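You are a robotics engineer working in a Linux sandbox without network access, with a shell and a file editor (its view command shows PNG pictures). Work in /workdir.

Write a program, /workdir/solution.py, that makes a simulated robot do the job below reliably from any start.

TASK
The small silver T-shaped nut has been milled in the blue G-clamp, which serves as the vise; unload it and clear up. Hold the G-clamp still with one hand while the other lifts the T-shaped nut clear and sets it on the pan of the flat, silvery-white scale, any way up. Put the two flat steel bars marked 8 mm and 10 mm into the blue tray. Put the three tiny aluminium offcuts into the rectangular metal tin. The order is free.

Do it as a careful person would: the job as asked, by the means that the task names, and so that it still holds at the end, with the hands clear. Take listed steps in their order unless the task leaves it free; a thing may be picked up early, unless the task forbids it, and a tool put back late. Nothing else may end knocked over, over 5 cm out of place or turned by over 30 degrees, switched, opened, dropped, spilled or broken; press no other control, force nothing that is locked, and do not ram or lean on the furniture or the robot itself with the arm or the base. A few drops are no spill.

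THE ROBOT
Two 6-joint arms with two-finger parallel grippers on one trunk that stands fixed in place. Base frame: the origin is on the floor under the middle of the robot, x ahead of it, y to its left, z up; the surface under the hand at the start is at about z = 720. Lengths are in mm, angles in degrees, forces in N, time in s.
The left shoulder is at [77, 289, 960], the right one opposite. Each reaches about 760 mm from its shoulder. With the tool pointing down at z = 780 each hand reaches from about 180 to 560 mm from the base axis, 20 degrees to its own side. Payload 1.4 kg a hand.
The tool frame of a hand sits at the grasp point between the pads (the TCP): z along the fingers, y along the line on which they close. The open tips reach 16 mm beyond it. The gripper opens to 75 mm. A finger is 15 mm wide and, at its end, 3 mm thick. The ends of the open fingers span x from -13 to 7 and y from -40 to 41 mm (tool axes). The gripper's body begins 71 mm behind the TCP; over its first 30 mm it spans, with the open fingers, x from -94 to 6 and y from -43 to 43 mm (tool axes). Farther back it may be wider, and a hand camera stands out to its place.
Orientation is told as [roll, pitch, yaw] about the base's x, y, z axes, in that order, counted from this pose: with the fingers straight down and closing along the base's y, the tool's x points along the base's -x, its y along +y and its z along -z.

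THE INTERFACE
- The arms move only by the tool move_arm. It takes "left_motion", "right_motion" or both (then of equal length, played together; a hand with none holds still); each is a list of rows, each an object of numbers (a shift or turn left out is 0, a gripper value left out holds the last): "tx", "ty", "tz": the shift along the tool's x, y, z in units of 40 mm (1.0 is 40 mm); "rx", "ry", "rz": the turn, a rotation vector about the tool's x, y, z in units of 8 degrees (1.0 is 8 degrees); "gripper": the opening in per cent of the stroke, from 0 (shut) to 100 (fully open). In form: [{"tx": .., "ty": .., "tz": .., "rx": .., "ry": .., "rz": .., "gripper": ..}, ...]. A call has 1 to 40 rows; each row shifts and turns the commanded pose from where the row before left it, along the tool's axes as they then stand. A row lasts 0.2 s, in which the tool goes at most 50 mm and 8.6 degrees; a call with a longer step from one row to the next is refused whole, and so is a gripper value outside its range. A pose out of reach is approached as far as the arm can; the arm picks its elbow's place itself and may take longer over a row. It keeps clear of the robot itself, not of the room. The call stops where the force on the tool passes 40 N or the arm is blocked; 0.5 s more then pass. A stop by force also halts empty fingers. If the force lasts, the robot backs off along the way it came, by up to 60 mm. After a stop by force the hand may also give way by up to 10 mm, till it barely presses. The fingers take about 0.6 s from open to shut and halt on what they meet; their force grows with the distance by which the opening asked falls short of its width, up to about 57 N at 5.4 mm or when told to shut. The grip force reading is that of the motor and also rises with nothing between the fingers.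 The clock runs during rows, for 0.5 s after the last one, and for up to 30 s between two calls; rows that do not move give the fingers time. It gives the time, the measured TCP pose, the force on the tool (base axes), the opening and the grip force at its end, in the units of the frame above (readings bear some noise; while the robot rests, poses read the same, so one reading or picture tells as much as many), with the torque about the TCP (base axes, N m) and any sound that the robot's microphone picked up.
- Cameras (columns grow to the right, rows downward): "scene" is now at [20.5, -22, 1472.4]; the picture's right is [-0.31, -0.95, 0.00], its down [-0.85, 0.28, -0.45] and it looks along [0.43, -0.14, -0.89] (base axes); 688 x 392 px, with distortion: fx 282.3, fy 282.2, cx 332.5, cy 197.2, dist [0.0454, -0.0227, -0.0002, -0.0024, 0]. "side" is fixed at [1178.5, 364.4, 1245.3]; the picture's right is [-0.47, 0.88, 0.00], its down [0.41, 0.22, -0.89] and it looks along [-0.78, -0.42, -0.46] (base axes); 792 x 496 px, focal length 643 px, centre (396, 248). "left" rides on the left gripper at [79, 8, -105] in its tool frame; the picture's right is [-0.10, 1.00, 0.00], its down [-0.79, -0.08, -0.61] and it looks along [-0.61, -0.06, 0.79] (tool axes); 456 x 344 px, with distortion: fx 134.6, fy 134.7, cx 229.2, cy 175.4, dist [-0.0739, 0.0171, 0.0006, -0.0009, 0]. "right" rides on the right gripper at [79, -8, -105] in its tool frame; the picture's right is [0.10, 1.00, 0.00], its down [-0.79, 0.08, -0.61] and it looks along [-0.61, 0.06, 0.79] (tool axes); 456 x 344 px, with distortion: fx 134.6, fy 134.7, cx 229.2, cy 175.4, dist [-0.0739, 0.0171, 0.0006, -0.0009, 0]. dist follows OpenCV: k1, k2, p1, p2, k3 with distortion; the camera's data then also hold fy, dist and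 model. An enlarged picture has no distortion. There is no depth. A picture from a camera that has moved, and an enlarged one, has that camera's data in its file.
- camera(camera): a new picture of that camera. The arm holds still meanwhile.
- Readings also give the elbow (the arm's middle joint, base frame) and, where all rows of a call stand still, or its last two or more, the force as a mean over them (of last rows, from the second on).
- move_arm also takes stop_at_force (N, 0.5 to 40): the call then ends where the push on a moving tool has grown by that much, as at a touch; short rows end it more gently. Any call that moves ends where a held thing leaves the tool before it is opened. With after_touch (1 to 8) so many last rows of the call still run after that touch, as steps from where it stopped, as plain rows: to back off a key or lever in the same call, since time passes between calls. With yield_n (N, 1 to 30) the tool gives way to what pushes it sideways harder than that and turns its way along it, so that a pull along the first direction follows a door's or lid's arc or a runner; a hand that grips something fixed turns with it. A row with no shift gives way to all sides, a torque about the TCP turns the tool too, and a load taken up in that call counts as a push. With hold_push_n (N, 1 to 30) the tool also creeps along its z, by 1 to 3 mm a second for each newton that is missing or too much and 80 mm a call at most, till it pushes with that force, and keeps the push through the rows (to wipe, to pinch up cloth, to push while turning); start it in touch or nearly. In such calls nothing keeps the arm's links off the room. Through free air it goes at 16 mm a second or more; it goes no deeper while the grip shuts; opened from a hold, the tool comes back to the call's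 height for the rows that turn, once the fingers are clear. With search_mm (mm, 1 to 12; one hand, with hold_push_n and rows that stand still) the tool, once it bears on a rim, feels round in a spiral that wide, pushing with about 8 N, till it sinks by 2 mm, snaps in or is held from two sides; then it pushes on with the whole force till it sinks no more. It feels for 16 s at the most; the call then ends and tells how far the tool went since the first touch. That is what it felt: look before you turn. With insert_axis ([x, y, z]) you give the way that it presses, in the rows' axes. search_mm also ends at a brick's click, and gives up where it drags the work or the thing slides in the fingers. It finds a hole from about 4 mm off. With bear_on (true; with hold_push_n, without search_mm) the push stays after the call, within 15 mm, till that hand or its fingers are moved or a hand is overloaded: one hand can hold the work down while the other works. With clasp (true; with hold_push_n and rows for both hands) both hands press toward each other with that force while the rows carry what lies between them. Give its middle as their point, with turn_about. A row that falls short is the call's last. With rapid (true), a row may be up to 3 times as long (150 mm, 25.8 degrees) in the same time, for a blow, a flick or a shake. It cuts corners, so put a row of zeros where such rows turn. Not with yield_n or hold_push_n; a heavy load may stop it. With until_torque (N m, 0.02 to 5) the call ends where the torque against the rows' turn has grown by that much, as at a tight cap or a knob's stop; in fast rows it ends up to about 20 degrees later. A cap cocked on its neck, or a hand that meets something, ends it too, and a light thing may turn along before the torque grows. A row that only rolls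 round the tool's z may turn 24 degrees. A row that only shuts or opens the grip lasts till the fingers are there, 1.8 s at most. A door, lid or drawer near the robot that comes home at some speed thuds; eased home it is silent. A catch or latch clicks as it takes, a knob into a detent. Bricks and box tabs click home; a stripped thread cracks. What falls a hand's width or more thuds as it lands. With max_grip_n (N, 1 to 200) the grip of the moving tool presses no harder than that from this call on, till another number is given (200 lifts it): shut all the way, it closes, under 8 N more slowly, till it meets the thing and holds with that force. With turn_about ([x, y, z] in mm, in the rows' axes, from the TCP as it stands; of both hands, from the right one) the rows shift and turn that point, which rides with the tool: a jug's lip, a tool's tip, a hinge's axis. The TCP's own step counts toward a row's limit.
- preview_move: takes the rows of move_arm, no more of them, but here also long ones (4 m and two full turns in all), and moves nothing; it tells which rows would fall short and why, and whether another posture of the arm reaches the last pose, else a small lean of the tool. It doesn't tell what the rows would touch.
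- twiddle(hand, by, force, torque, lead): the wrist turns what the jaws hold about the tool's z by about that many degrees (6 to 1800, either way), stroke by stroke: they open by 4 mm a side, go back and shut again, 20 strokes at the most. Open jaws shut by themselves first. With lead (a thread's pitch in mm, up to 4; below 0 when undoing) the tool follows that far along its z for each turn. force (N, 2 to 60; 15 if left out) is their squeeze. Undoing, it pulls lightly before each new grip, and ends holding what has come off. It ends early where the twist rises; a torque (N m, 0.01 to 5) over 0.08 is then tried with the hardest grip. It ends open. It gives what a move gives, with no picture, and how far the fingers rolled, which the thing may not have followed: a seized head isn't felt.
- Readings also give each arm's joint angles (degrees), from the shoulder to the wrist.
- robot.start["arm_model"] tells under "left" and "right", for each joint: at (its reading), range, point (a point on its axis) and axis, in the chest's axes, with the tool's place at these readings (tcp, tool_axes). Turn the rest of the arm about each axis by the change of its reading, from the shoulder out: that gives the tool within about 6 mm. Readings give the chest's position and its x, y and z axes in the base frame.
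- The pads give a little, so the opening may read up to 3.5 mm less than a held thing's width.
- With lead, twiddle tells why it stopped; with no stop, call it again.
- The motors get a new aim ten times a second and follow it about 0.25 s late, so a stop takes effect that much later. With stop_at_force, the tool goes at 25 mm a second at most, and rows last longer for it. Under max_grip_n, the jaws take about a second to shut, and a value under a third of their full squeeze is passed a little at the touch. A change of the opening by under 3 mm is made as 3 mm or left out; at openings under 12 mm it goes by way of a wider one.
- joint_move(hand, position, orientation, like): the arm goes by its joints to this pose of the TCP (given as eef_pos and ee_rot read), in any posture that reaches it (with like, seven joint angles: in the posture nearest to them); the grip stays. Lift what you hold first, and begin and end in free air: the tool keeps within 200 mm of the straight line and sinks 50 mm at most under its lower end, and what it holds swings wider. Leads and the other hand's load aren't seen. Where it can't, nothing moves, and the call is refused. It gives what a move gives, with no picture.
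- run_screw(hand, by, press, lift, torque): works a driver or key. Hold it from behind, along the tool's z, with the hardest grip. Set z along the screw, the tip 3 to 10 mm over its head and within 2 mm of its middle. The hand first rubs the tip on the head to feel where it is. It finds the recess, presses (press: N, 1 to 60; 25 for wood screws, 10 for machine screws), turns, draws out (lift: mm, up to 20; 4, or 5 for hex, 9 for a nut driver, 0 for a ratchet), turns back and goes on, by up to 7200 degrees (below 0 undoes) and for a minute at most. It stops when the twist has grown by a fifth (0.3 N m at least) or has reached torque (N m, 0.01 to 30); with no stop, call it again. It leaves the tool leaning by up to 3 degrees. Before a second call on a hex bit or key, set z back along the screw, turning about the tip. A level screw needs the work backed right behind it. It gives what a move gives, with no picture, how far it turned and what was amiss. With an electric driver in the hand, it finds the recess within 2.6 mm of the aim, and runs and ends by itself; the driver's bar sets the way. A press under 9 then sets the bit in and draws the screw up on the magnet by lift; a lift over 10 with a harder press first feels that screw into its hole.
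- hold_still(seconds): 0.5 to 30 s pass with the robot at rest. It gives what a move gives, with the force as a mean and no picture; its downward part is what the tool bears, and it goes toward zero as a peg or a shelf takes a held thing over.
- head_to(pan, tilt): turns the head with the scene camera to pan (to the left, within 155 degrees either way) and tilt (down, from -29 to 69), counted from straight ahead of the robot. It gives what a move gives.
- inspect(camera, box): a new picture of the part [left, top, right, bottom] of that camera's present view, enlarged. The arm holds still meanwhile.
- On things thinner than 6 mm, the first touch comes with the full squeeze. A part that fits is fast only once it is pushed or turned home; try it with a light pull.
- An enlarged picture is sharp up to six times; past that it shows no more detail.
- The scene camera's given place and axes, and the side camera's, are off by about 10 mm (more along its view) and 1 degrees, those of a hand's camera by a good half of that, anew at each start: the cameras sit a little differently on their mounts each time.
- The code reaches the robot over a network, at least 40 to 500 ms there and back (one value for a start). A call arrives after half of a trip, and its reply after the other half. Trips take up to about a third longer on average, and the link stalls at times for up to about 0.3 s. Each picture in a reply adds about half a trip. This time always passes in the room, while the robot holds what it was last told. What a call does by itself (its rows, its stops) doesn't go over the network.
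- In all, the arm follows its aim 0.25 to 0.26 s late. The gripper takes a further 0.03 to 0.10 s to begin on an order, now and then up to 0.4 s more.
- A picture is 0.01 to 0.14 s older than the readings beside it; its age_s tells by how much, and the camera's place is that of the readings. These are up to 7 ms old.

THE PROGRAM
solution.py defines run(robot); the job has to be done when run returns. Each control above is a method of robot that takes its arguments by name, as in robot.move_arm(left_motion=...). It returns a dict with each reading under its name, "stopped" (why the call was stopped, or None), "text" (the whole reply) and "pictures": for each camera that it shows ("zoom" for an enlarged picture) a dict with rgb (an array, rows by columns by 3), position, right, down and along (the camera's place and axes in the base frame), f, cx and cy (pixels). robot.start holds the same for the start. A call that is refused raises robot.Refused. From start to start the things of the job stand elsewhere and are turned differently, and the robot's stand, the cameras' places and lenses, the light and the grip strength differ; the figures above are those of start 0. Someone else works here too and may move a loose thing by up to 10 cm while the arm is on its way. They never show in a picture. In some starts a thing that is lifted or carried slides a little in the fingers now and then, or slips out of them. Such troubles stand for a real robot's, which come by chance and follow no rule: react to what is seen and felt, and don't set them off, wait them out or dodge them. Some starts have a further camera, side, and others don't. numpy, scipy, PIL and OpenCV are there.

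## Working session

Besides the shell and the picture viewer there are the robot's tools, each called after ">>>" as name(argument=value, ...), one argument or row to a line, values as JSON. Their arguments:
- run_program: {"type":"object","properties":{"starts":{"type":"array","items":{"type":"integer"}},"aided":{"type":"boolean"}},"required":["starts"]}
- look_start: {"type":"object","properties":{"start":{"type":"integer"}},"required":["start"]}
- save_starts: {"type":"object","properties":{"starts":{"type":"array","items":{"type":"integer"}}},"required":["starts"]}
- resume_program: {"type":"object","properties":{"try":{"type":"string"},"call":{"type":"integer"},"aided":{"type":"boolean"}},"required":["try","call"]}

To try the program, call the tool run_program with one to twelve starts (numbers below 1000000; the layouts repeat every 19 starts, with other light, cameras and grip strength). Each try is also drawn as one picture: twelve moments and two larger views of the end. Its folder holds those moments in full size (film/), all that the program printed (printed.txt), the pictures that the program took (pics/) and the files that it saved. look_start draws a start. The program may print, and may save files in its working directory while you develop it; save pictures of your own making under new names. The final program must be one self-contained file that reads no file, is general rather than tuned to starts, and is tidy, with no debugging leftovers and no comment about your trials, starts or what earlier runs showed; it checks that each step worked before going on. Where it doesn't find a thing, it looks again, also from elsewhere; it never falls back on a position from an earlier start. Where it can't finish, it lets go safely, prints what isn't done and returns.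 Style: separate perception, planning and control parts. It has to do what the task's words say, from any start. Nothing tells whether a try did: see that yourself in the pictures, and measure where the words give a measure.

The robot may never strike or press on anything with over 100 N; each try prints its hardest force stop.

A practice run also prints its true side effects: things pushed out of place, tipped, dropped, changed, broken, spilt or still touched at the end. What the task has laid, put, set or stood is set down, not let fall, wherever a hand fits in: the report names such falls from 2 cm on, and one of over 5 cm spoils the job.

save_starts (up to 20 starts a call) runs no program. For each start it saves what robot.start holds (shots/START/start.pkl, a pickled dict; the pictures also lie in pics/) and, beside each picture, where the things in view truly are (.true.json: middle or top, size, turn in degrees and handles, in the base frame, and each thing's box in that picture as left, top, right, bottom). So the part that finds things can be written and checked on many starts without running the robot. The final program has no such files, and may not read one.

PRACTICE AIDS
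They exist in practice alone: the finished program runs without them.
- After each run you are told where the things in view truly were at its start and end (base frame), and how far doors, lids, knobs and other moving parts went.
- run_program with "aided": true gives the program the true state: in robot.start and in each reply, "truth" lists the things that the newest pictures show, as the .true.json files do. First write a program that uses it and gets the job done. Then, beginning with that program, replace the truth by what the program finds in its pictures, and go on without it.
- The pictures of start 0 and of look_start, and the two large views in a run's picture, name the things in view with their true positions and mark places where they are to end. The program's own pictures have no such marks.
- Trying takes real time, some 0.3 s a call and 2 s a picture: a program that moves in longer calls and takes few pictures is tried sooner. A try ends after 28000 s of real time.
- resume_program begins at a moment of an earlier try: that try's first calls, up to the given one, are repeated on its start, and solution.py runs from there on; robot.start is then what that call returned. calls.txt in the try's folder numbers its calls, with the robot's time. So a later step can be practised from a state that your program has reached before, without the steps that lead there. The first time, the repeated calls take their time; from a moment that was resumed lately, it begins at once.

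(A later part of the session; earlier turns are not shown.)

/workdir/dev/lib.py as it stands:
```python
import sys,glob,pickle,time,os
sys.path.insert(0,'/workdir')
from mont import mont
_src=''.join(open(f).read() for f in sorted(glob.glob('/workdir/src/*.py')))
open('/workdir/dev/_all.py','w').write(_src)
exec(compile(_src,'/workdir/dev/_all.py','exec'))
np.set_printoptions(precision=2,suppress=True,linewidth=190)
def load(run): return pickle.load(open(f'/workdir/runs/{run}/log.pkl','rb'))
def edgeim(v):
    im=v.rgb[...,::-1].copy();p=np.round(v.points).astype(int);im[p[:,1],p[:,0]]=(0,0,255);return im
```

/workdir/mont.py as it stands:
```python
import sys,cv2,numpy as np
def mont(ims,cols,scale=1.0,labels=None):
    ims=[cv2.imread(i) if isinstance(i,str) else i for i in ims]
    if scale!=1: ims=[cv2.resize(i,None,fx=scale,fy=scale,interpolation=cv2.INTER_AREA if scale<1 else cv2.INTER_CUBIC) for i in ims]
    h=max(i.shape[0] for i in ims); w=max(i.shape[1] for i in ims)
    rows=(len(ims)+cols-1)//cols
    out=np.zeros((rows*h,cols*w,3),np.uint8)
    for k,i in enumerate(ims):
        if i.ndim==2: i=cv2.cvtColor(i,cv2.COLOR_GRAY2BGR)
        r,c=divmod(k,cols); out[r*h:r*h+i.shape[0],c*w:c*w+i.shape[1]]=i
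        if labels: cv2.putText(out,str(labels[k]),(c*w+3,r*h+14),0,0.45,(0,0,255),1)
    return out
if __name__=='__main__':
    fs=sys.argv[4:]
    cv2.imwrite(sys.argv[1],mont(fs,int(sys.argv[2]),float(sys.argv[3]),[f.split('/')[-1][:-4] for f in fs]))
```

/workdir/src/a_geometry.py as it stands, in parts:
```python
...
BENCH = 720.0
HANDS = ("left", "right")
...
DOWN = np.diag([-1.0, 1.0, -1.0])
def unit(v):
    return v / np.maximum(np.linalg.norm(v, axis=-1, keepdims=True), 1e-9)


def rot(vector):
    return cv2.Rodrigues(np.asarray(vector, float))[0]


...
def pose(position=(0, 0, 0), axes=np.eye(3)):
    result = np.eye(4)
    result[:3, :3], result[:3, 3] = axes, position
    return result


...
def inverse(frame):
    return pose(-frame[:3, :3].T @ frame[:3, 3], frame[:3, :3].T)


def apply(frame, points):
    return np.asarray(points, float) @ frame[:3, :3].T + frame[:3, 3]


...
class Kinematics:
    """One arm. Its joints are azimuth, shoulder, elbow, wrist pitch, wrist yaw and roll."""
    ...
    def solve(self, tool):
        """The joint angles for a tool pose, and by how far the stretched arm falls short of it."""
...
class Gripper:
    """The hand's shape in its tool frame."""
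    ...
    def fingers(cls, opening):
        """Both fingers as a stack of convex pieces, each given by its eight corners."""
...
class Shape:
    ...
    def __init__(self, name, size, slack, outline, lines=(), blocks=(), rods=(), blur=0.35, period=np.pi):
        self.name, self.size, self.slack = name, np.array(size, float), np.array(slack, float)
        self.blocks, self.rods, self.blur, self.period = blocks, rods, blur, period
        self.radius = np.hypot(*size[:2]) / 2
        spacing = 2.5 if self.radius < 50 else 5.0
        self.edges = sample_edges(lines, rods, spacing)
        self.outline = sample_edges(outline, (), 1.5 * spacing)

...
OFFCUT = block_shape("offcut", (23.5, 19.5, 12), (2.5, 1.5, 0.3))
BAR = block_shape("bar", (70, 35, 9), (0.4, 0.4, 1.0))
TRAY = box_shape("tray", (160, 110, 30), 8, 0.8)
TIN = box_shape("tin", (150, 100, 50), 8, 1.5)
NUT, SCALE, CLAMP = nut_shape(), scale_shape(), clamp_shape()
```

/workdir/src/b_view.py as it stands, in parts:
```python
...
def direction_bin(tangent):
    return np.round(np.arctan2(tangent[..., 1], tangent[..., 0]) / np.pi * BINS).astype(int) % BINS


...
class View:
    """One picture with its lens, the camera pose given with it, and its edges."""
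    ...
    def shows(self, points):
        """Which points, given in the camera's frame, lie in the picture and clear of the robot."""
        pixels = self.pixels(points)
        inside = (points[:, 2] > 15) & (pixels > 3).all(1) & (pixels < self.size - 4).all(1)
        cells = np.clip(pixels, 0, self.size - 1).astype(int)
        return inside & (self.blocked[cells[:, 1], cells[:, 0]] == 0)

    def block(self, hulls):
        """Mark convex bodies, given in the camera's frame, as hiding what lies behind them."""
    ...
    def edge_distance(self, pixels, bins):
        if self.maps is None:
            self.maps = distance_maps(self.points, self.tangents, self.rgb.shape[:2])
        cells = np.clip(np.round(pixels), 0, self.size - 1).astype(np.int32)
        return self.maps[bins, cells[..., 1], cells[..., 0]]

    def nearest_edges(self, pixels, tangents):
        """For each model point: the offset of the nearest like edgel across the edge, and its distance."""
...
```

View /workdir/v/a.png

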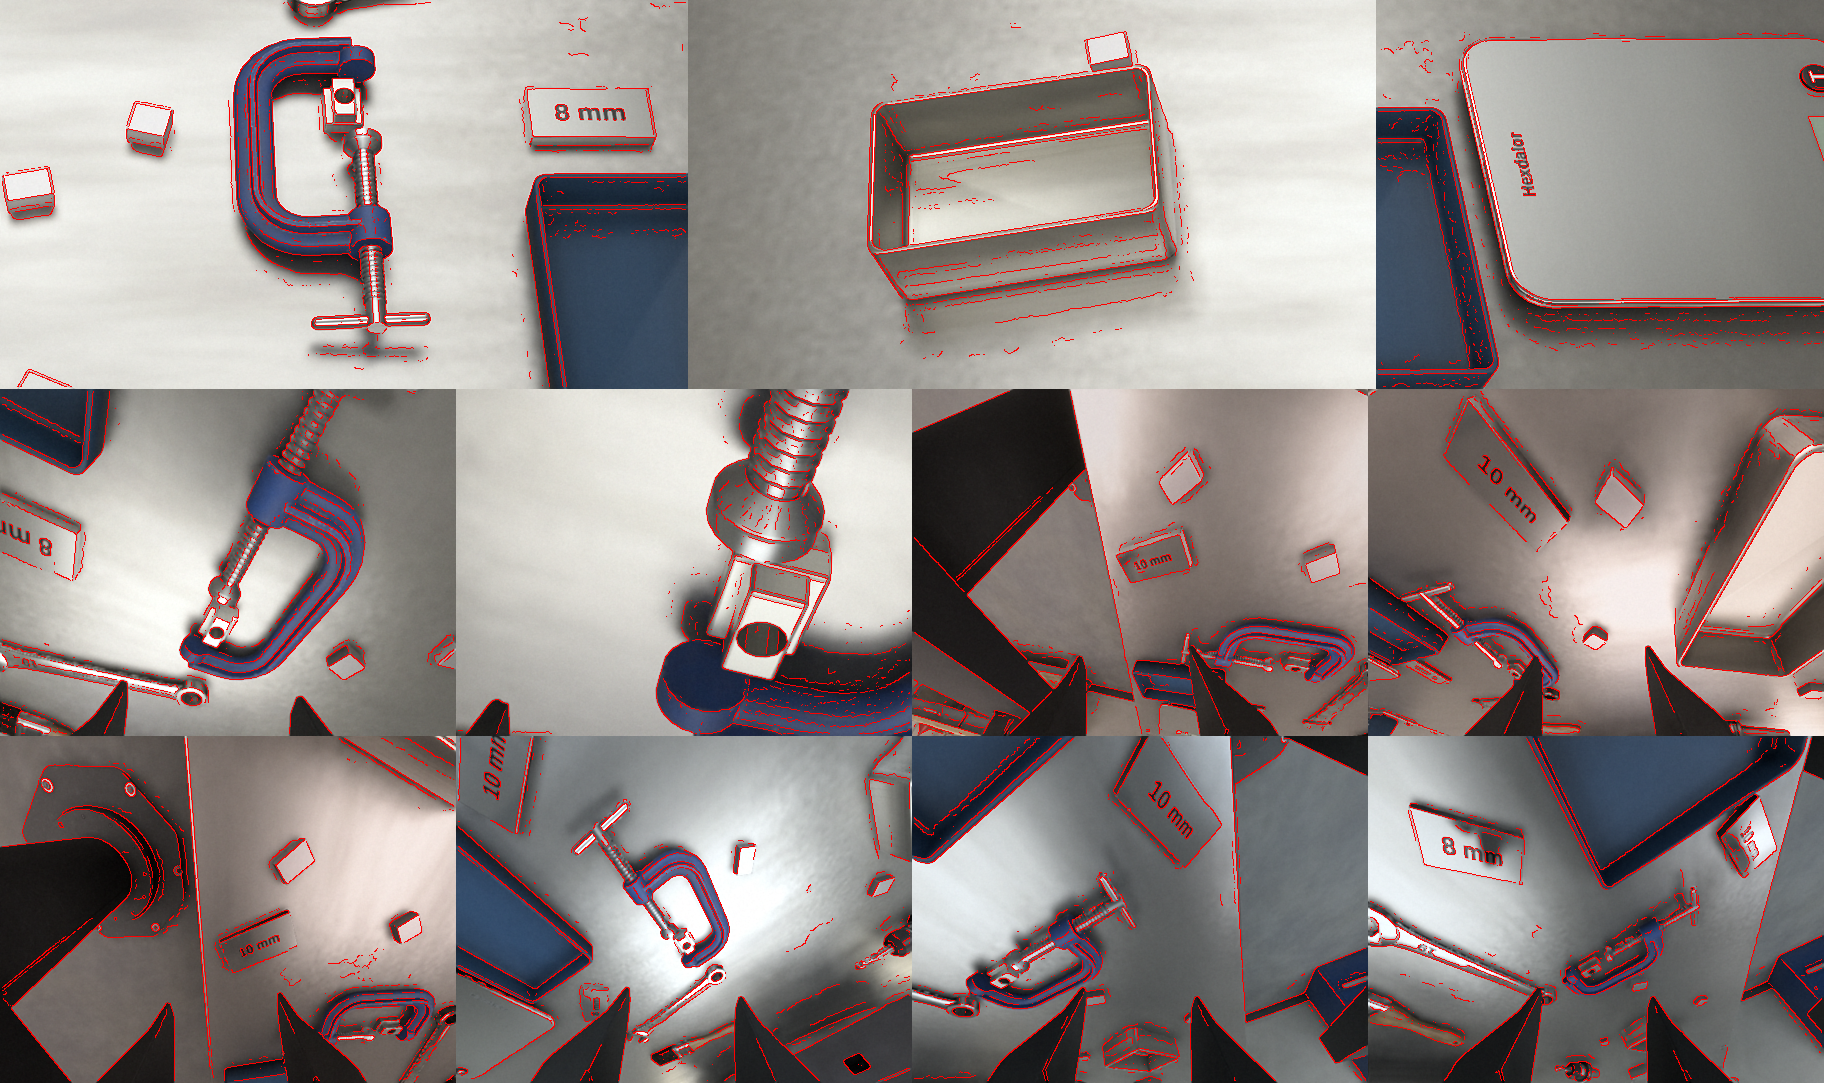

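```bash
cd /workdir/src; cat > c_belief.py <<'E'


class Thing:
    """A part that has been found. Its share of the belief is x, y, yaw and its three sizes."""

    def __init__(self, shape, slot, level=BENCH):
        self.shape, self.slot, self.level = shape, slot, level
        self.holder = None

    def frame(self, mean):
        x, y, yaw = mean[self.slot[:3]]
        return pose((x, y, self.level), rot(Z * yaw))

    def stretch(self, mean):
        return mean[self.slot[3:]] / self.shape.size

    def points(self, mean, local):
        return apply(self.frame(mean), local * self.stretch(mean))

    def distance(self, mean, points, within):
        """The signed distance of points from the part, capped at within."""
        local = apply(inverse(self.frame(mean)), points) / self.stretch(mean)
        near = (np.abs(local) < self.shape.size * [0.5, 0.5, 1] + within + 2).all(-1)
        result = np.full(points.shape[:-1], float(within))
        result[near] = np.minimum(self.shape.distance(local[near]), within)
        return result


class Trace:
    """The model edges that one view should show, and where they fall in it."""

    def __init__(self, view, things, occluders, mean, locate):
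        self.view, self.things, self.locate = view, things, locate
        camera = locate(mean, view)
        self.local, columns = [], []
        for index, thing in enumerate(things):
            edges = thing.shape.edges
            sight = unit(apply(inverse(thing.frame(mean)), camera[:3, 3]) - edges.point)
            side = edges.radius * unit(np.cross(edges.tangent, sight))
            local = edges.point + edges.radius * unit(side)
            seen = np.einsum("nfk,nk->nf", edges.faces, sight).max(1) > 0.08
            seen &= view.shows(apply(inverse(camera), thing.points(mean, local)))
            seen[seen] = ~self.hidden(thing.points(mean, local[seen]), camera[:3, 3], occluders, mean)
            self.local.append(local[seen])
            here, ahead = (apply(inverse(camera), thing.points(mean, local[seen] + k * edges.tangent[seen]))
                           for k in (0, 1))
            step = view.pixels(ahead) - view.pixels(here)
            columns.append((np.full(len(step), index), 1000 * index + edges.line[seen], unit(step),
                            np.minimum(np.linalg.norm(step, axis=1) * thing.shape.spacing / 3, 1),
                            thing.shape.blur * view.focal[0] / np.linalg.norm(here, axis=1)))
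        self.owner, self.line, self.tangent, self.share, self.blur = map(np.concatenate, zip(*columns))

    @staticmethod
    def hidden(points, eye, occluders, mean):
        path = points[:, None] + unit(eye - points)[:, None] * np.arange(3, 120, 2.0)[:, None]
        low = (path[..., 2] < BENCH + 55) & (np.linalg.norm(path - eye, axis=-1) > 10)
        inside = np.zeros(low.shape, bool)
        for thing in occluders:
            inside[low] |= thing.distance(mean, path[low], 0) < -0.9
        return inside.any(1)

    def pixels(self, mean):
        points = np.concatenate([thing.points(mean, local) for thing, local in zip(self.things, self.local)])
        return self.view.pixels(apply(inverse(self.locate(mean, self.view)), points))

    def slopes(self, mean, active):
        base, nudges = self.pixels(mean), 1e-5 * np.eye(len(mean))[active]
        return np.stack([(self.pixels(mean + nudge) - base) / 1e-5 for nudge in nudges], -1)

    def measure(self, mean, slack):
        """Offsets across the edges, their weights, and how surely each edge point was found."""
        across, distance = self.view.nearest_edges(self.pixels(mean), self.tangent)
        tolerance = np.hypot(0.9, self.blur)
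        trust = self.share * np.exp(-0.5 * (distance / np.maximum(tolerance, slack)) ** 2)
        alike = np.bincount(self.line, trust)[self.line]
        variance = 0.5 + slack ** 2 + alike * (0.04 + 0.5 * self.blur ** 2)
        return across, trust / variance, self.share * (distance < 1.5 * tolerance)


Fit = namedtuple("Fit", "mean covariance support extent")


class Belief:
    """A Gaussian belief over the poses of the parts and the errors of the cameras and arms."""

    def __init__(self):
        self.mean, self.covariance = np.zeros(0), np.zeros((0, 0))
        self.random = np.random.default_rng(0)

    def add(self, mean, deviation):
        slot = len(self.mean) + np.arange(len(deviation))
        self.mean = np.append(self.mean, np.zeros(len(slot)))
        self.covariance = np.pad(self.covariance, (0, len(slot)))
        self.reset(slot, mean, deviation)
        return slot

    def drop_last(self, slot):
        self.mean, self.covariance = self.mean[:slot[0]], self.covariance[:slot[0], :slot[0]]

    def reset(self, slot, mean, deviation):
        self.mean[slot] = mean
        self.covariance[slot] = self.covariance[:, slot] = 0
        self.loosen(slot, deviation)

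    def loosen(self, slot, deviation):
        self.covariance[slot, slot] += np.square(deviation)

    def adopt(self, fit):
        self.mean, self.covariance = fit.mean, fit.covariance

    def fit(self, views, things, occluders, locate, camera_slots, search=True):
        """Align the things' edges with the pictures; the belief itself stays as it is."""
        active = np.concatenate([camera_slots] + [thing.slot for thing in things]).astype(int)
        prior, mean = self.covariance[np.ix_(active, active)], self.mean.copy()
        traces = [Trace(view, things, occluders, mean, locate) for view in views]
        if search and sum(len(trace.owner) for trace in traces):
            mean[active] += self.search(traces, active, prior)
            traces = [Trace(view, things, occluders, mean, locate) for view in views]
        traces = [trace for trace in traces if len(trace.owner)]
        if not traces:
            return Fit(mean, self.covariance, dict.fromkeys(things, 0.0), dict.fromkeys(things, 0.0))
        normal = np.concatenate([trace.tangent[:, ::-1] * [1, -1] for trace in traces])
        slopes = np.einsum("nk,nkm->nm", normal, np.concatenate([trace.slopes(mean, active) for trace in traces]))
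        for slack in (3.0, 2.5, 2.0, 1.5, 1.0, 0.5, 0.0, 0.0):
            across, weight, found = map(np.concatenate, zip(*[trace.measure(mean, slack) for trace in traces]))
            information = slopes.T @ (slopes * weight[:, None])
            pull = slopes.T @ (weight * across) + information @ (mean - self.mean)[active]
            gain = self.covariance[:, active] @ np.linalg.inv(np.eye(len(active)) + information @ prior)
            mean = self.mean + gain @ pull
        covariance = self.covariance - gain @ information @ self.covariance[active]
        owner, share = (np.concatenate([getattr(trace, name) for trace in traces]) for name in ("owner", "share"))
        extent = np.bincount(owner, share, len(things))
        support = np.bincount(owner, found, len(things)) / np.maximum(extent, 1e-6)
        return Fit(mean, (covariance + covariance.T) / 2, dict(zip(things, support)), dict(zip(things, extent)))

    def search(self, traces, active, prior):
        """A coarse-to-fine random search along the belief's widest directions."""
        values, vectors = np.linalg.eigh(prior)
        root = vectors * np.sqrt(np.maximum(values, 0))
        stride = 1 + sum(len(trace.owner) for trace in traces) // 400
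        traces = [trace for trace in traces if len(trace.owner)]
        motions = [trace.slopes(self.mean, active)[::stride] @ root for trace in traces]
        stacked = np.concatenate(motions).reshape(-1, len(active))
        _, spread, modes = np.linalg.svd(stacked / np.sqrt(len(stacked) / 2), full_matrices=False)
        modes, spread = modes[spread > 0.7], spread[spread > 0.7]
        if not len(spread):
            return np.zeros(len(active))
        motions = [(motion @ modes.T).astype(np.float32) for motion in motions]
        pixels = [trace.pixels(self.mean)[::stride] for trace in traces]
        count = int(np.clip(150 * spread[0], 400, 4000))
        trials = self.random.normal(0, 1.2, (count, len(spread)))
        trials[0] = 0
        for reach in np.geomspace(max(spread[0] / 4, 2.5), 1.3, 4 + int(spread[0] > 8) * 3):
            score = -0.5 * np.square(trials).sum(1)
            for trace, base, motion in zip(traces, pixels, motions):
                moved = base + (trials @ motion.reshape(-1, len(spread)).T).reshape(len(trials), -1, 2)
                distance = trace.view.edge_distance(moved, direction_bin(trace.tangent[::stride]))
                score += 0.6 * np.exp(-0.5 * np.square(distance / reach)) @ trace.share[::stride]
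            best = trials[np.argsort(-score)[:count // 25]]
            jitter = self.random.normal(0, np.minimum(0.5, 0.6 * reach / spread), (14 * len(best), len(spread)))
            trials = np.concatenate([best, np.repeat(best, 14, 0) + jitter])
        return root @ modes.T @ trials[0]
E
sed -i 's/        spacing = 2.5 if self.radius < 50 else 5.0/        self.spacing = spacing = 2.5 if self.radius < 50 else 5.0/' a_geometry.py
cd ..; cat >> dev/lib.py <<'E'
SH={'g clamp':CLAMP,'t-slot nut':NUT,'steel parallel':BAR,'hardware tray':TRAY,'offcut tin':TIN,'aluminium offcut':OFFCUT,'parts scale':SCALE}
def truth_state(t):
    s=SH[t['name']];yaw=radians(t['yaw']);size=list(t['size'])
    if s is NUT or (s is OFFCUT and size[0]<size[1]): yaw+=np.pi/2;size[:2]=size[1::-1]
    return s,np.r_[t['centre'][:2],yaw,size]
def all_truth(start):
    import json
    th={}
    for f in glob.glob(f'/workdir/shots/{start%19}/pics/*.true.json'):
        for t in json.load(open(f))['things']:
            if t['name']=='parts scale pan':
                a=radians(t['yaw']);t=dict(name='parts scale',centre=list(np.round(np.array(t['top'])+18*np.array([np.sin(a),-np.cos(a),0]))[:2])+[729.],size=[170,220,18],yaw=t['yaw'])
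            if t['name'] in SH: th[(t['name'],tuple(t['centre']))]=t
    return list(th.values())
def read_pose(r,h): return pose(r[h+'_eef_pos'],Rotation.from_euler('xyz',r[h+'_ee_rot'],degrees=True).as_matrix()@DOWN)
def overlay(v,things,mean,locate,s=1,occ=None):
    im=cv2.resize(v.rgb[...,::-1],None,fx=s,fy=s,interpolation=cv2.INTER_CUBIC)
    tr=Trace(v,things,things if occ is None else occ,mean,locate)
    if len(tr.owner):
        _,_,f=tr.measure(mean,0)
        for u,k in zip(tr.pixels(mean),f): cv2.circle(im,tuple(np.round(((u+.5)*s-.5)*8).astype(int)),6,(0,255,0) if k>0 else (0,0,255),-1,cv2.LINE_AA,3)
    return im
E
cat > dev/t8.py <<'E'
from lib import *
res={}
for run in sys.argv[1:]:
    L=load('006_start'+run);st=L[0][2]
    B=Belief();things=[]
    for t in all_truth(int(run)):
        s,m=truth_state(t);things.append(Thing(s,B.add(m,np.r_[.4,.4,.005,np.minimum(s.slack,.5)])))
    cam=B.add(0,[8]*3+[.04]*3)
    looks=[]
    for h in HANDS:
        mount=inverse(read_pose(st,h))@View(st['pictures'][h],h).given
        for i,(n,k,r) in enumerate(L):
            if n=='cmd' and k['hand']==h: cmd=pose(k['p'],k['R'])
            if n=='camera' and k['camera']==h:
                vs=[View(r['pictures'][h],h),View(L[i+1][2]['pictures']['zoom'],h)]
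                for v in vs: v.block([apply(inverse(mount),c) for c in Gripper.fingers(75)+[Gripper.CARRIAGE,Gripper.MOTOR]]);v.blocked=cv2.dilate(v.blocked,np.ones((9,9),np.uint8))
                looks.append((h,mount,vs,cmd))
    for p in range(2):
        out=[];ims=[]
        for h,mount,vs,cmd in looks:
            def locate(mean,v):
                T=v.given@inverse(mount);e=mean[cam]
                return pose(T[:3,3]+e[:3],rot(e[3:])@T[:3,:3])@mount
            B.reset(cam,0,[8]*3+[.04]*3)
            t0=time.time();f=B.fit(vs,things,things,locate,cam)
            sup=sum(f.support[t]*f.extent[t] for t in things)/sum(f.extent.values())
            if sup>.55 and p==0: B.adopt(f)
            T=vs[1].given@inverse(mount);q=Kinematics(st,h).solve(T)[0]
            out.append(dict(h=h,mount=mount,T=T,q=q,qc=Kinematics(st,h).solve(cmd)[0],e=f.mean[cam],C=f.covariance[np.ix_(cam,cam)],sup=sup))
            if p==1:
                print(h[0],degrees(q).round(0),f.mean[cam][:3].round(1),degrees(f.mean[cam][3:]).round(1),'sd',np.sqrt(np.diag(out[-1]['C']))[:3].max().round(1),'%.2f %d %.1fs'%(sup,sum(f.extent.values()),time.time()-t0))
                ims.append(overlay(vs[1],things,f.mean,locate))
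    for t in things: print(t.shape.name,B.mean[t.slot])
    pickle.dump(out,open(f'/workdir/dev/err{run}.pkl','wb'))
    cv2.imwrite(f'v/a{run}.png',mont(ims[:6]+ims[19:25],4))
E
export OMP_NUM_THREADS=1; python3 dev/t8.py 8 16 > dev/t8.txt & python3 dev/t8.py 0; wait
```

```text
l [-40.  49.  50.  62.  -9.   7.] [ 7.1  7.7 -5. ] [2.  1.7 1.9] sd 0.4 0.78 901 0.6s
l [-43.  59.  48.  65. -15.  48.] [ 2.9  7.6 -5.3] [2.3 1.5 2.1] sd 0.3 0.76 825 0.6s
l [-34.  48.  50.  72.   1. -76.] [ 4.7 12.4 -5.8] [2.6 1.9 1.8] sd 0.4 0.75 1000 0.6s
l [-49.  51.  64.  46.   9. -44.] [10.5 14.3 -6.5] [2.5 1.2 1.9] sd 0.2 0.81 1077 0.6s
l [-49.  50.  64.  45.  10. -43.] [10.8 14.9 -6.6] [2.6 1.  1.9] sd 0.2 0.81 1061 0.6s
l [-49.  52.  64.  45.   9. -44.] [ 8.3 13.1 -7.5] [2.6 1.1 1.7] sd 0.2 0.81 1040 0.6s
l [-42.  58.  46.  65. -11.  14.] [ 5.7  6.3 -4.7] [2.5 1.5 1.7] sd 0.4 0.80 719 0.6s
l [-39.  40.  66.  66. -20.  22.] [ 3.2  4.4 -4. ] [2.5 1.7 1.7] sd 0.6 0.78 886 0.6s
l [-31.  29. 109.  20.  -0.  53.] [ 0.4  3.9 -4.7] [0.8 2.2 1.2] sd 0.4 0.80 426 0.4s
l [-33.  44.  58.  68.  10.  27.] [ 4.2  5.4 -2. ] [1.1 1.4 1.6] sd 0.5 0.78 751 0.6s
l [-33.  44.  58.  68.  10.  27.] [ 4.3  5.  -2. ] [1.2 1.4 1.6] sd 0.5 0.77 747 0.5s
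l [-34.  47.  56.  69.   9.  26.] [ 3.7  2.7 -3.3] [1.3 1.6 1.4] sd 0.5 0.79 753 0.5s
l [-24.  53.  38.  74.  -5.  73.] [-2.2  0.6 -3.9] [0.8 2.6 1.8] sd 0.5 0.82 740 0.5s
l [-45.  39.  66.  63.  20. -22.] [ 7.9 10.3 -3. ] [1.9 0.8 1.7] sd 0.4 0.76 1164 0.6s
l [-33.  44.  65.  75.  -7.  46.] [ 3.4  2.3 -1.4] [1.6 1.5 1.6] sd 0.5 0.80 392 0.5s
l [-49.  25.  90.  39.  15. -26.] [ 9.5 11.7 -5.4] [2.1 1.3 1.6] sd 0.3 0.77 1237 0.7s
l [-49.  23.  90.  39.  15. -26.] [ 9.5 11.4 -4.7] [2.  1.2 1.6] sd 0.3 0.78 1288 0.8s
l [-49.  25.  91.  39.  15. -27.] [ 7.5 10.  -5.5] [2.  1.2 1.3] sd 0.3 0.78 1210 0.7s
l [-41.  39.  65.  65. -14.  23.] [ 3.6  4.5 -3.6] [2.4 1.6 1.7] sd 0.5 0.79 980 0.6s
r [31. 23. 87. 59. -6. 66.] [ -1.2 -16.   -6.5] [-4.9  2.4  6.8] sd 0.4 0.73 1048 0.6s
r [ 15.  14. 120.  29.  -3. -43.] [11.  -2.7 -3.6] [-4.7  2.7  6.6] sd 0.6 0.75 755 0.5s
r [ 18.  40.  77.  48.  20. -70.] [10.   0.  -6.1] [-3.8 -0.3  5.9] sd 0.4 0.64 870 0.5s
r [ 29.  50.  69.  43. -13. -12.] [ 10.4 -11.2  -2.5] [-5.8  2.4  6. ] sd 0.3 0.68 928 0.5s
r [ 29.  50.  68.  43. -12. -12.] [ 8.8 -8.5 -2. ] [-5.9  2.3  6.2] sd 0.3 0.67 943 0.6s
r [ 29.  52.  68.  43. -13. -12.] [ 10.  -10.9  -2.6] [-6.   2.7  6. ] sd 0.2 0.69 933 0.6s
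r [ -2.  -2. 138.  28.  28. -92.] [10.7  7.4 -5.8] [-3.4  0.4  5.9] sd 0.4 0.73 1013 0.7s
r [ 11.  12. 120.  35.  11. -80.] [10.4  2.4 -4.5] [-3.6  1.4  6.4] sd 0.4 0.78 920 0.6s
r [  5.  25.  82.  70.   3. -30.] [ 7.9 -3.2 -2.3] [-2.3  2.7  7.4] sd 0.6 0.76 888 0.5s
r [26. 53. 64. 35.  2.  7.] [  6.8 -12.3  -6.2] [-6.5  2.3  5.3] sd 0.2 0.65 1107 0.6s
r [26. 53. 62. 36.  2.  7.] [ 5.4 -9.7 -6.5] [-6.5  2.1  5.5] sd 0.2 0.68 1055 0.6s
r [26. 55. 63. 36.  1.  7.] [  5.7 -13.1  -8.3] [-6.4  2.   5.4] sd 0.2 0.62 1039 0.6s
r [ 22.  19. 107.  26.  -8.  16.] [ 2.1 -9.9 -5.6] [-6.5  2.8  5.4] sd 0.3 0.68 1142 0.7s
r [ 21.  22. 105.  34.   7.  60.] [ -2.7 -10.7 -12.4] [-5.   1.2  6.5] sd 0.3 0.74 970 0.6s
r [  8.   0. 141.  17.  22. -71.] [11.1  2.4 -6.1] [-4.3  0.4  5.8] sd 0.4 0.74 953 0.7s
r [-10.  19. 104.  63.  28. -88.] [10.1  6.8 -2.8] [-1.2  0.   6.7] sd 0.5 0.76 842 0.6s
r [-10.  18. 104.  64.  29. -88.] [ 9.7  7.4 -3.4] [-1.   0.   6.7] sd 0.5 0.76 862 0.7s
r [-10.  20. 104.  63.  28. -89.] [10.2  5.6 -4. ] [-1.   0.   6.5] sd 0.5 0.76 809 0.6s
r [ 7. 49. 48. 73.  4. -9.] [ 4.5 -7.5 -5.2] [-3.2  2.6  6.8] sd 0.5 0.74 1006 0.6s
clamp [550.4  -82.74   0.   192.78  98.85  25.79]
nut [601.95 -95.32   0.    26.    21.75  18.19]
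scale [ 509.67 -431.63    0.    171.75  220.14   16.29]
bar [401.69  53.18  -2.01  70.12  34.3    9.98]
tray [ 459.82 -247.35    0.    159.68  110.01   28.56]
bar [ 596.56 -236.41   -1.58   69.61   34.84    7.75]
offcut [643.37 268.86  -1.31  22.24  20.38  12.41]
tin [539.27 297.08   1.75 148.87  99.5   48.02]
offcut [546.77  82.12  -1.38  25.61  18.02  12.21]
offcut [590.89  15.07   4.46  21.95  19.7   12.1 ]
```

View /workdir/v/a0.png

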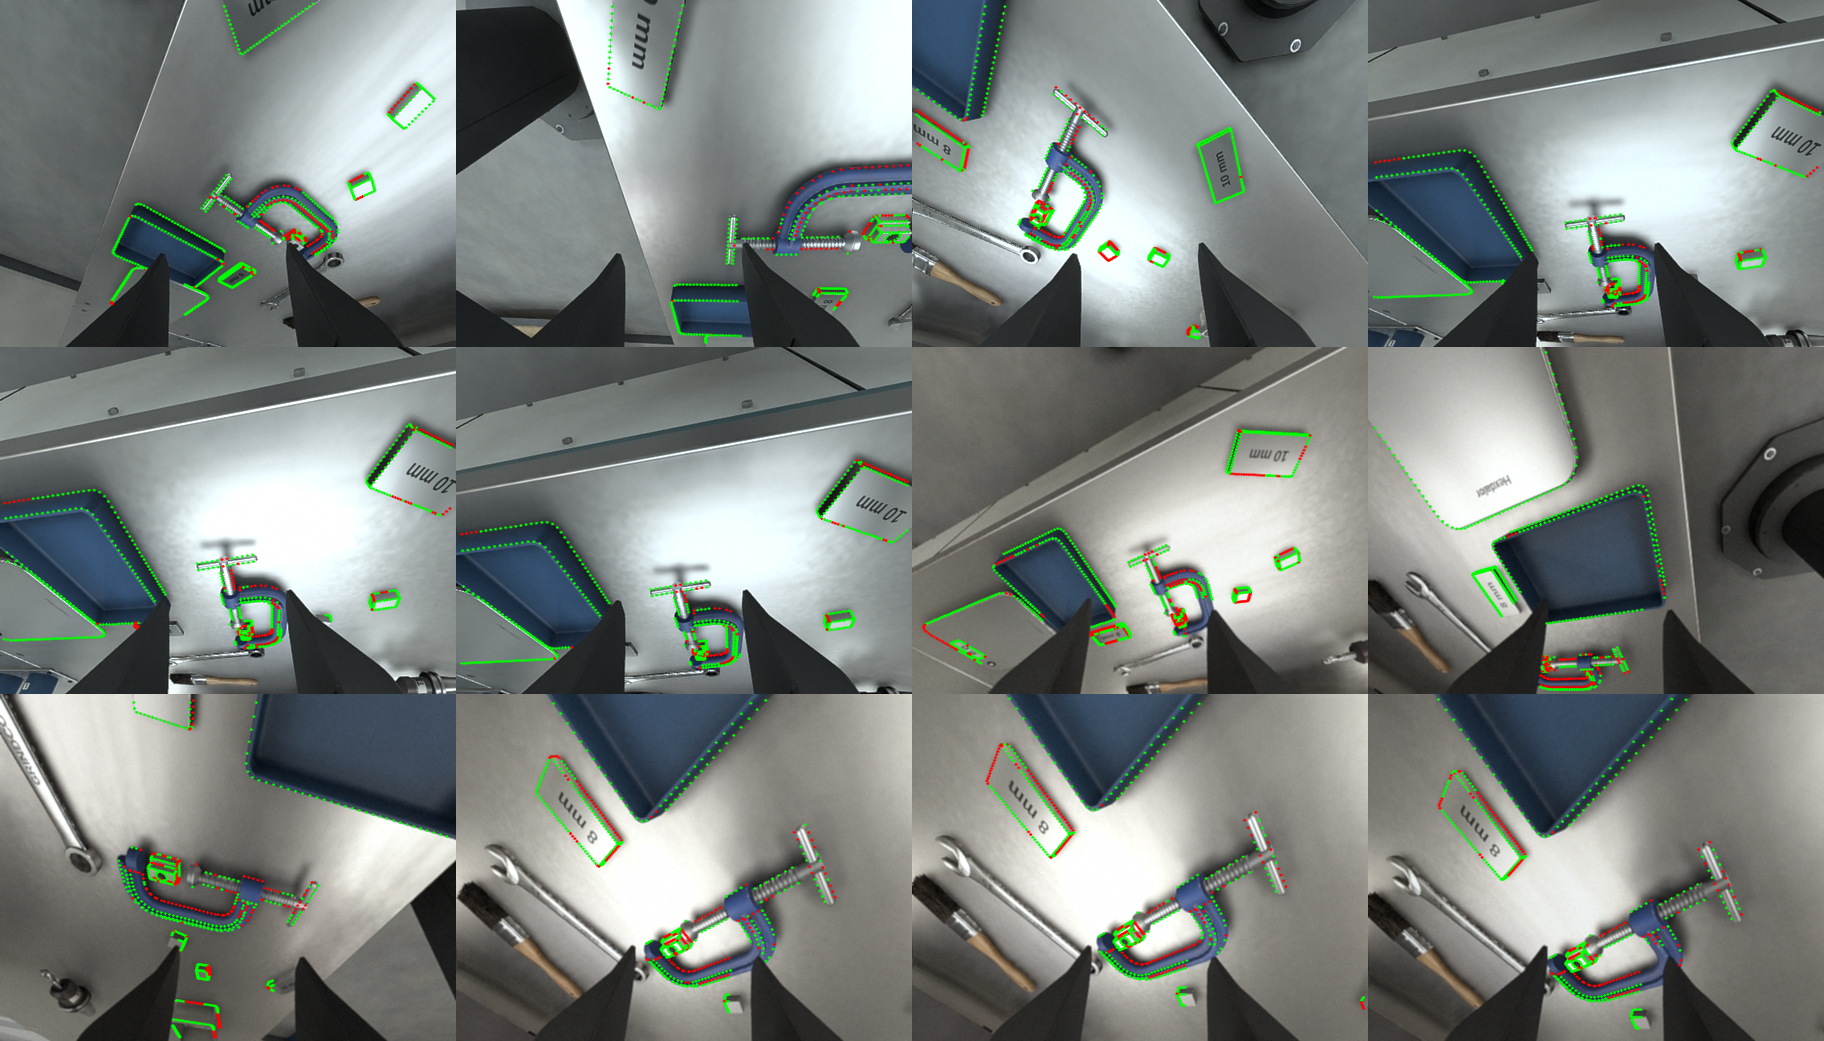

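```bash
cd /workdir; ls -la . src dev runs; wc -l src/*.py dev/*.py
```

```text
.:
total 48
drwxr-xr-x  9 agent agent 4096 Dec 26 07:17 .
drwxr-xr-x 22 root  root  4096 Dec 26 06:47 ..
drwxr-xr-x  3 agent agent 4096 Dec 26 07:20 dev
-rw-r--r--  1 agent agent  557 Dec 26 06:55 lay.py
-rw-r--r--  1 agent agent  831 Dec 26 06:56 mont.py
drwxr-xr-x  2 agent agent 4096 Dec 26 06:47 pics
drwxr-xr-x  9 agent agent 4096 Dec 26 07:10 runs
drwxr-xr-x 21 agent agent 4096 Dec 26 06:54 shots
-rw-r--r--  1 agent agent 1892 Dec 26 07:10 solution.py
drwxr-xr-x  2 agent agent 4096 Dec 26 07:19 src
drwxr-xr-x  3 agent agent 4096 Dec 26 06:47 start0
drwxr-xr-x  2 agent agent 4096 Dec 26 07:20 v

dev:
total 33144
drwxr-xr-x 3 agent agent     4096 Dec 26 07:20 .
drwxr-xr-x 9 agent agent     4096 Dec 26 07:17 ..
drwxr-xr-x 2 agent agent     4096 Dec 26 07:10 __pycache__
-rw-r--r-- 1 agent agent    28230 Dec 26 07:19 _all.py
-rw-r--r-- 1 agent agent 33738699 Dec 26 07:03 cal0.pkl
-rw-r--r-- 1 agent agent     4351 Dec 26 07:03 ef.py
-rw-r--r-- 1 agent agent    29471 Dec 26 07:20 err0.pkl
-rw-r--r-- 1 agent agent    29471 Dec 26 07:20 err16.pkl
-rw-r--r-- 1 agent agent    29471 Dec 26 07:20 err8.pkl
-rw-r--r-- 1 agent agent     1693 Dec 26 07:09 k1.py
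-rw-r--r-- 1 agent agent     3579 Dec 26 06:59 kin0.py
-rw-r--r-- 1 agent agent     1900 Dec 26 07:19 lib.py
-rw-r--r-- 1 agent agent      469 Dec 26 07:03 t1.py
-rw-r--r-- 1 agent agent     2566 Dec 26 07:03 t2.py
-rw-r--r-- 1 agent agent     1000 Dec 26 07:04 t3.py
-rw-r--r-- 1 agent agent     1533 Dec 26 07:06 t4.py
-rw-r--r-- 1 agent agent      260 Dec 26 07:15 t5.py
-rw-r--r-- 1 agent agent     1146 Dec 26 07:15 t6.py
-rw-r--r-- 1 agent agent      445 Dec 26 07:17 t7.py
-rw-r--r-- 1 agent agent     2017 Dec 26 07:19 t8.py
-rw-r--r-- 1 agent agent     7765 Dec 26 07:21 t8.txt

runs:
total 36
drwxr-xr-x 9 agent agent 4096 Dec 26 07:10 .
drwxr-xr-x 9 agent agent 4096 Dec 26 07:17 ..
drwxr-xr-x 3 agent agent 4096 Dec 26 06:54 002_start1
drwxr-xr-x 4 agent agent 4096 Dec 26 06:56 003_start0
drwxr-xr-x 4 agent agent 4096 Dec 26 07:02 004_start0
drwxr-xr-x 4 agent agent 4096 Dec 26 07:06 005_start0
drwxr-xr-x 4 agent agent 4096 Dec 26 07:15 006_start0
drwxr-xr-x 4 agent agent 4096 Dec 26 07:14 006_start16
drwxr-xr-x 4 agent agent 4096 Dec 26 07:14 006_start8

src:
total 44
drwxr-xr-x 2 agent agent  4096 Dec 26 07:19 .
drwxr-xr-x 9 agent agent  4096 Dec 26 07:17 ..
-rw-r--r-- 1 agent agent 12780 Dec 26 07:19 a_geometry.py
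-rw-r--r-- 1 agent agent  6594 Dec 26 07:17 b_view.py
-rw-r--r-- 1 agent agent  8856 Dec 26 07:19 c_belief.py
  300 src/a_geometry.py
  127 src/b_view.py
  162 src/c_belief.py
  589 dev/_all.py
   77 dev/ef.py
   29 dev/k1.py
   72 dev/kin0.py
   32 dev/lib.py
    8 dev/t1.py
   44 dev/t2.py
   17 dev/t3.py
   28 dev/t4.py
    6 dev/t5.py
   21 dev/t6.py
    5 dev/t7.py
   35 dev/t8.py
 1552 total
```

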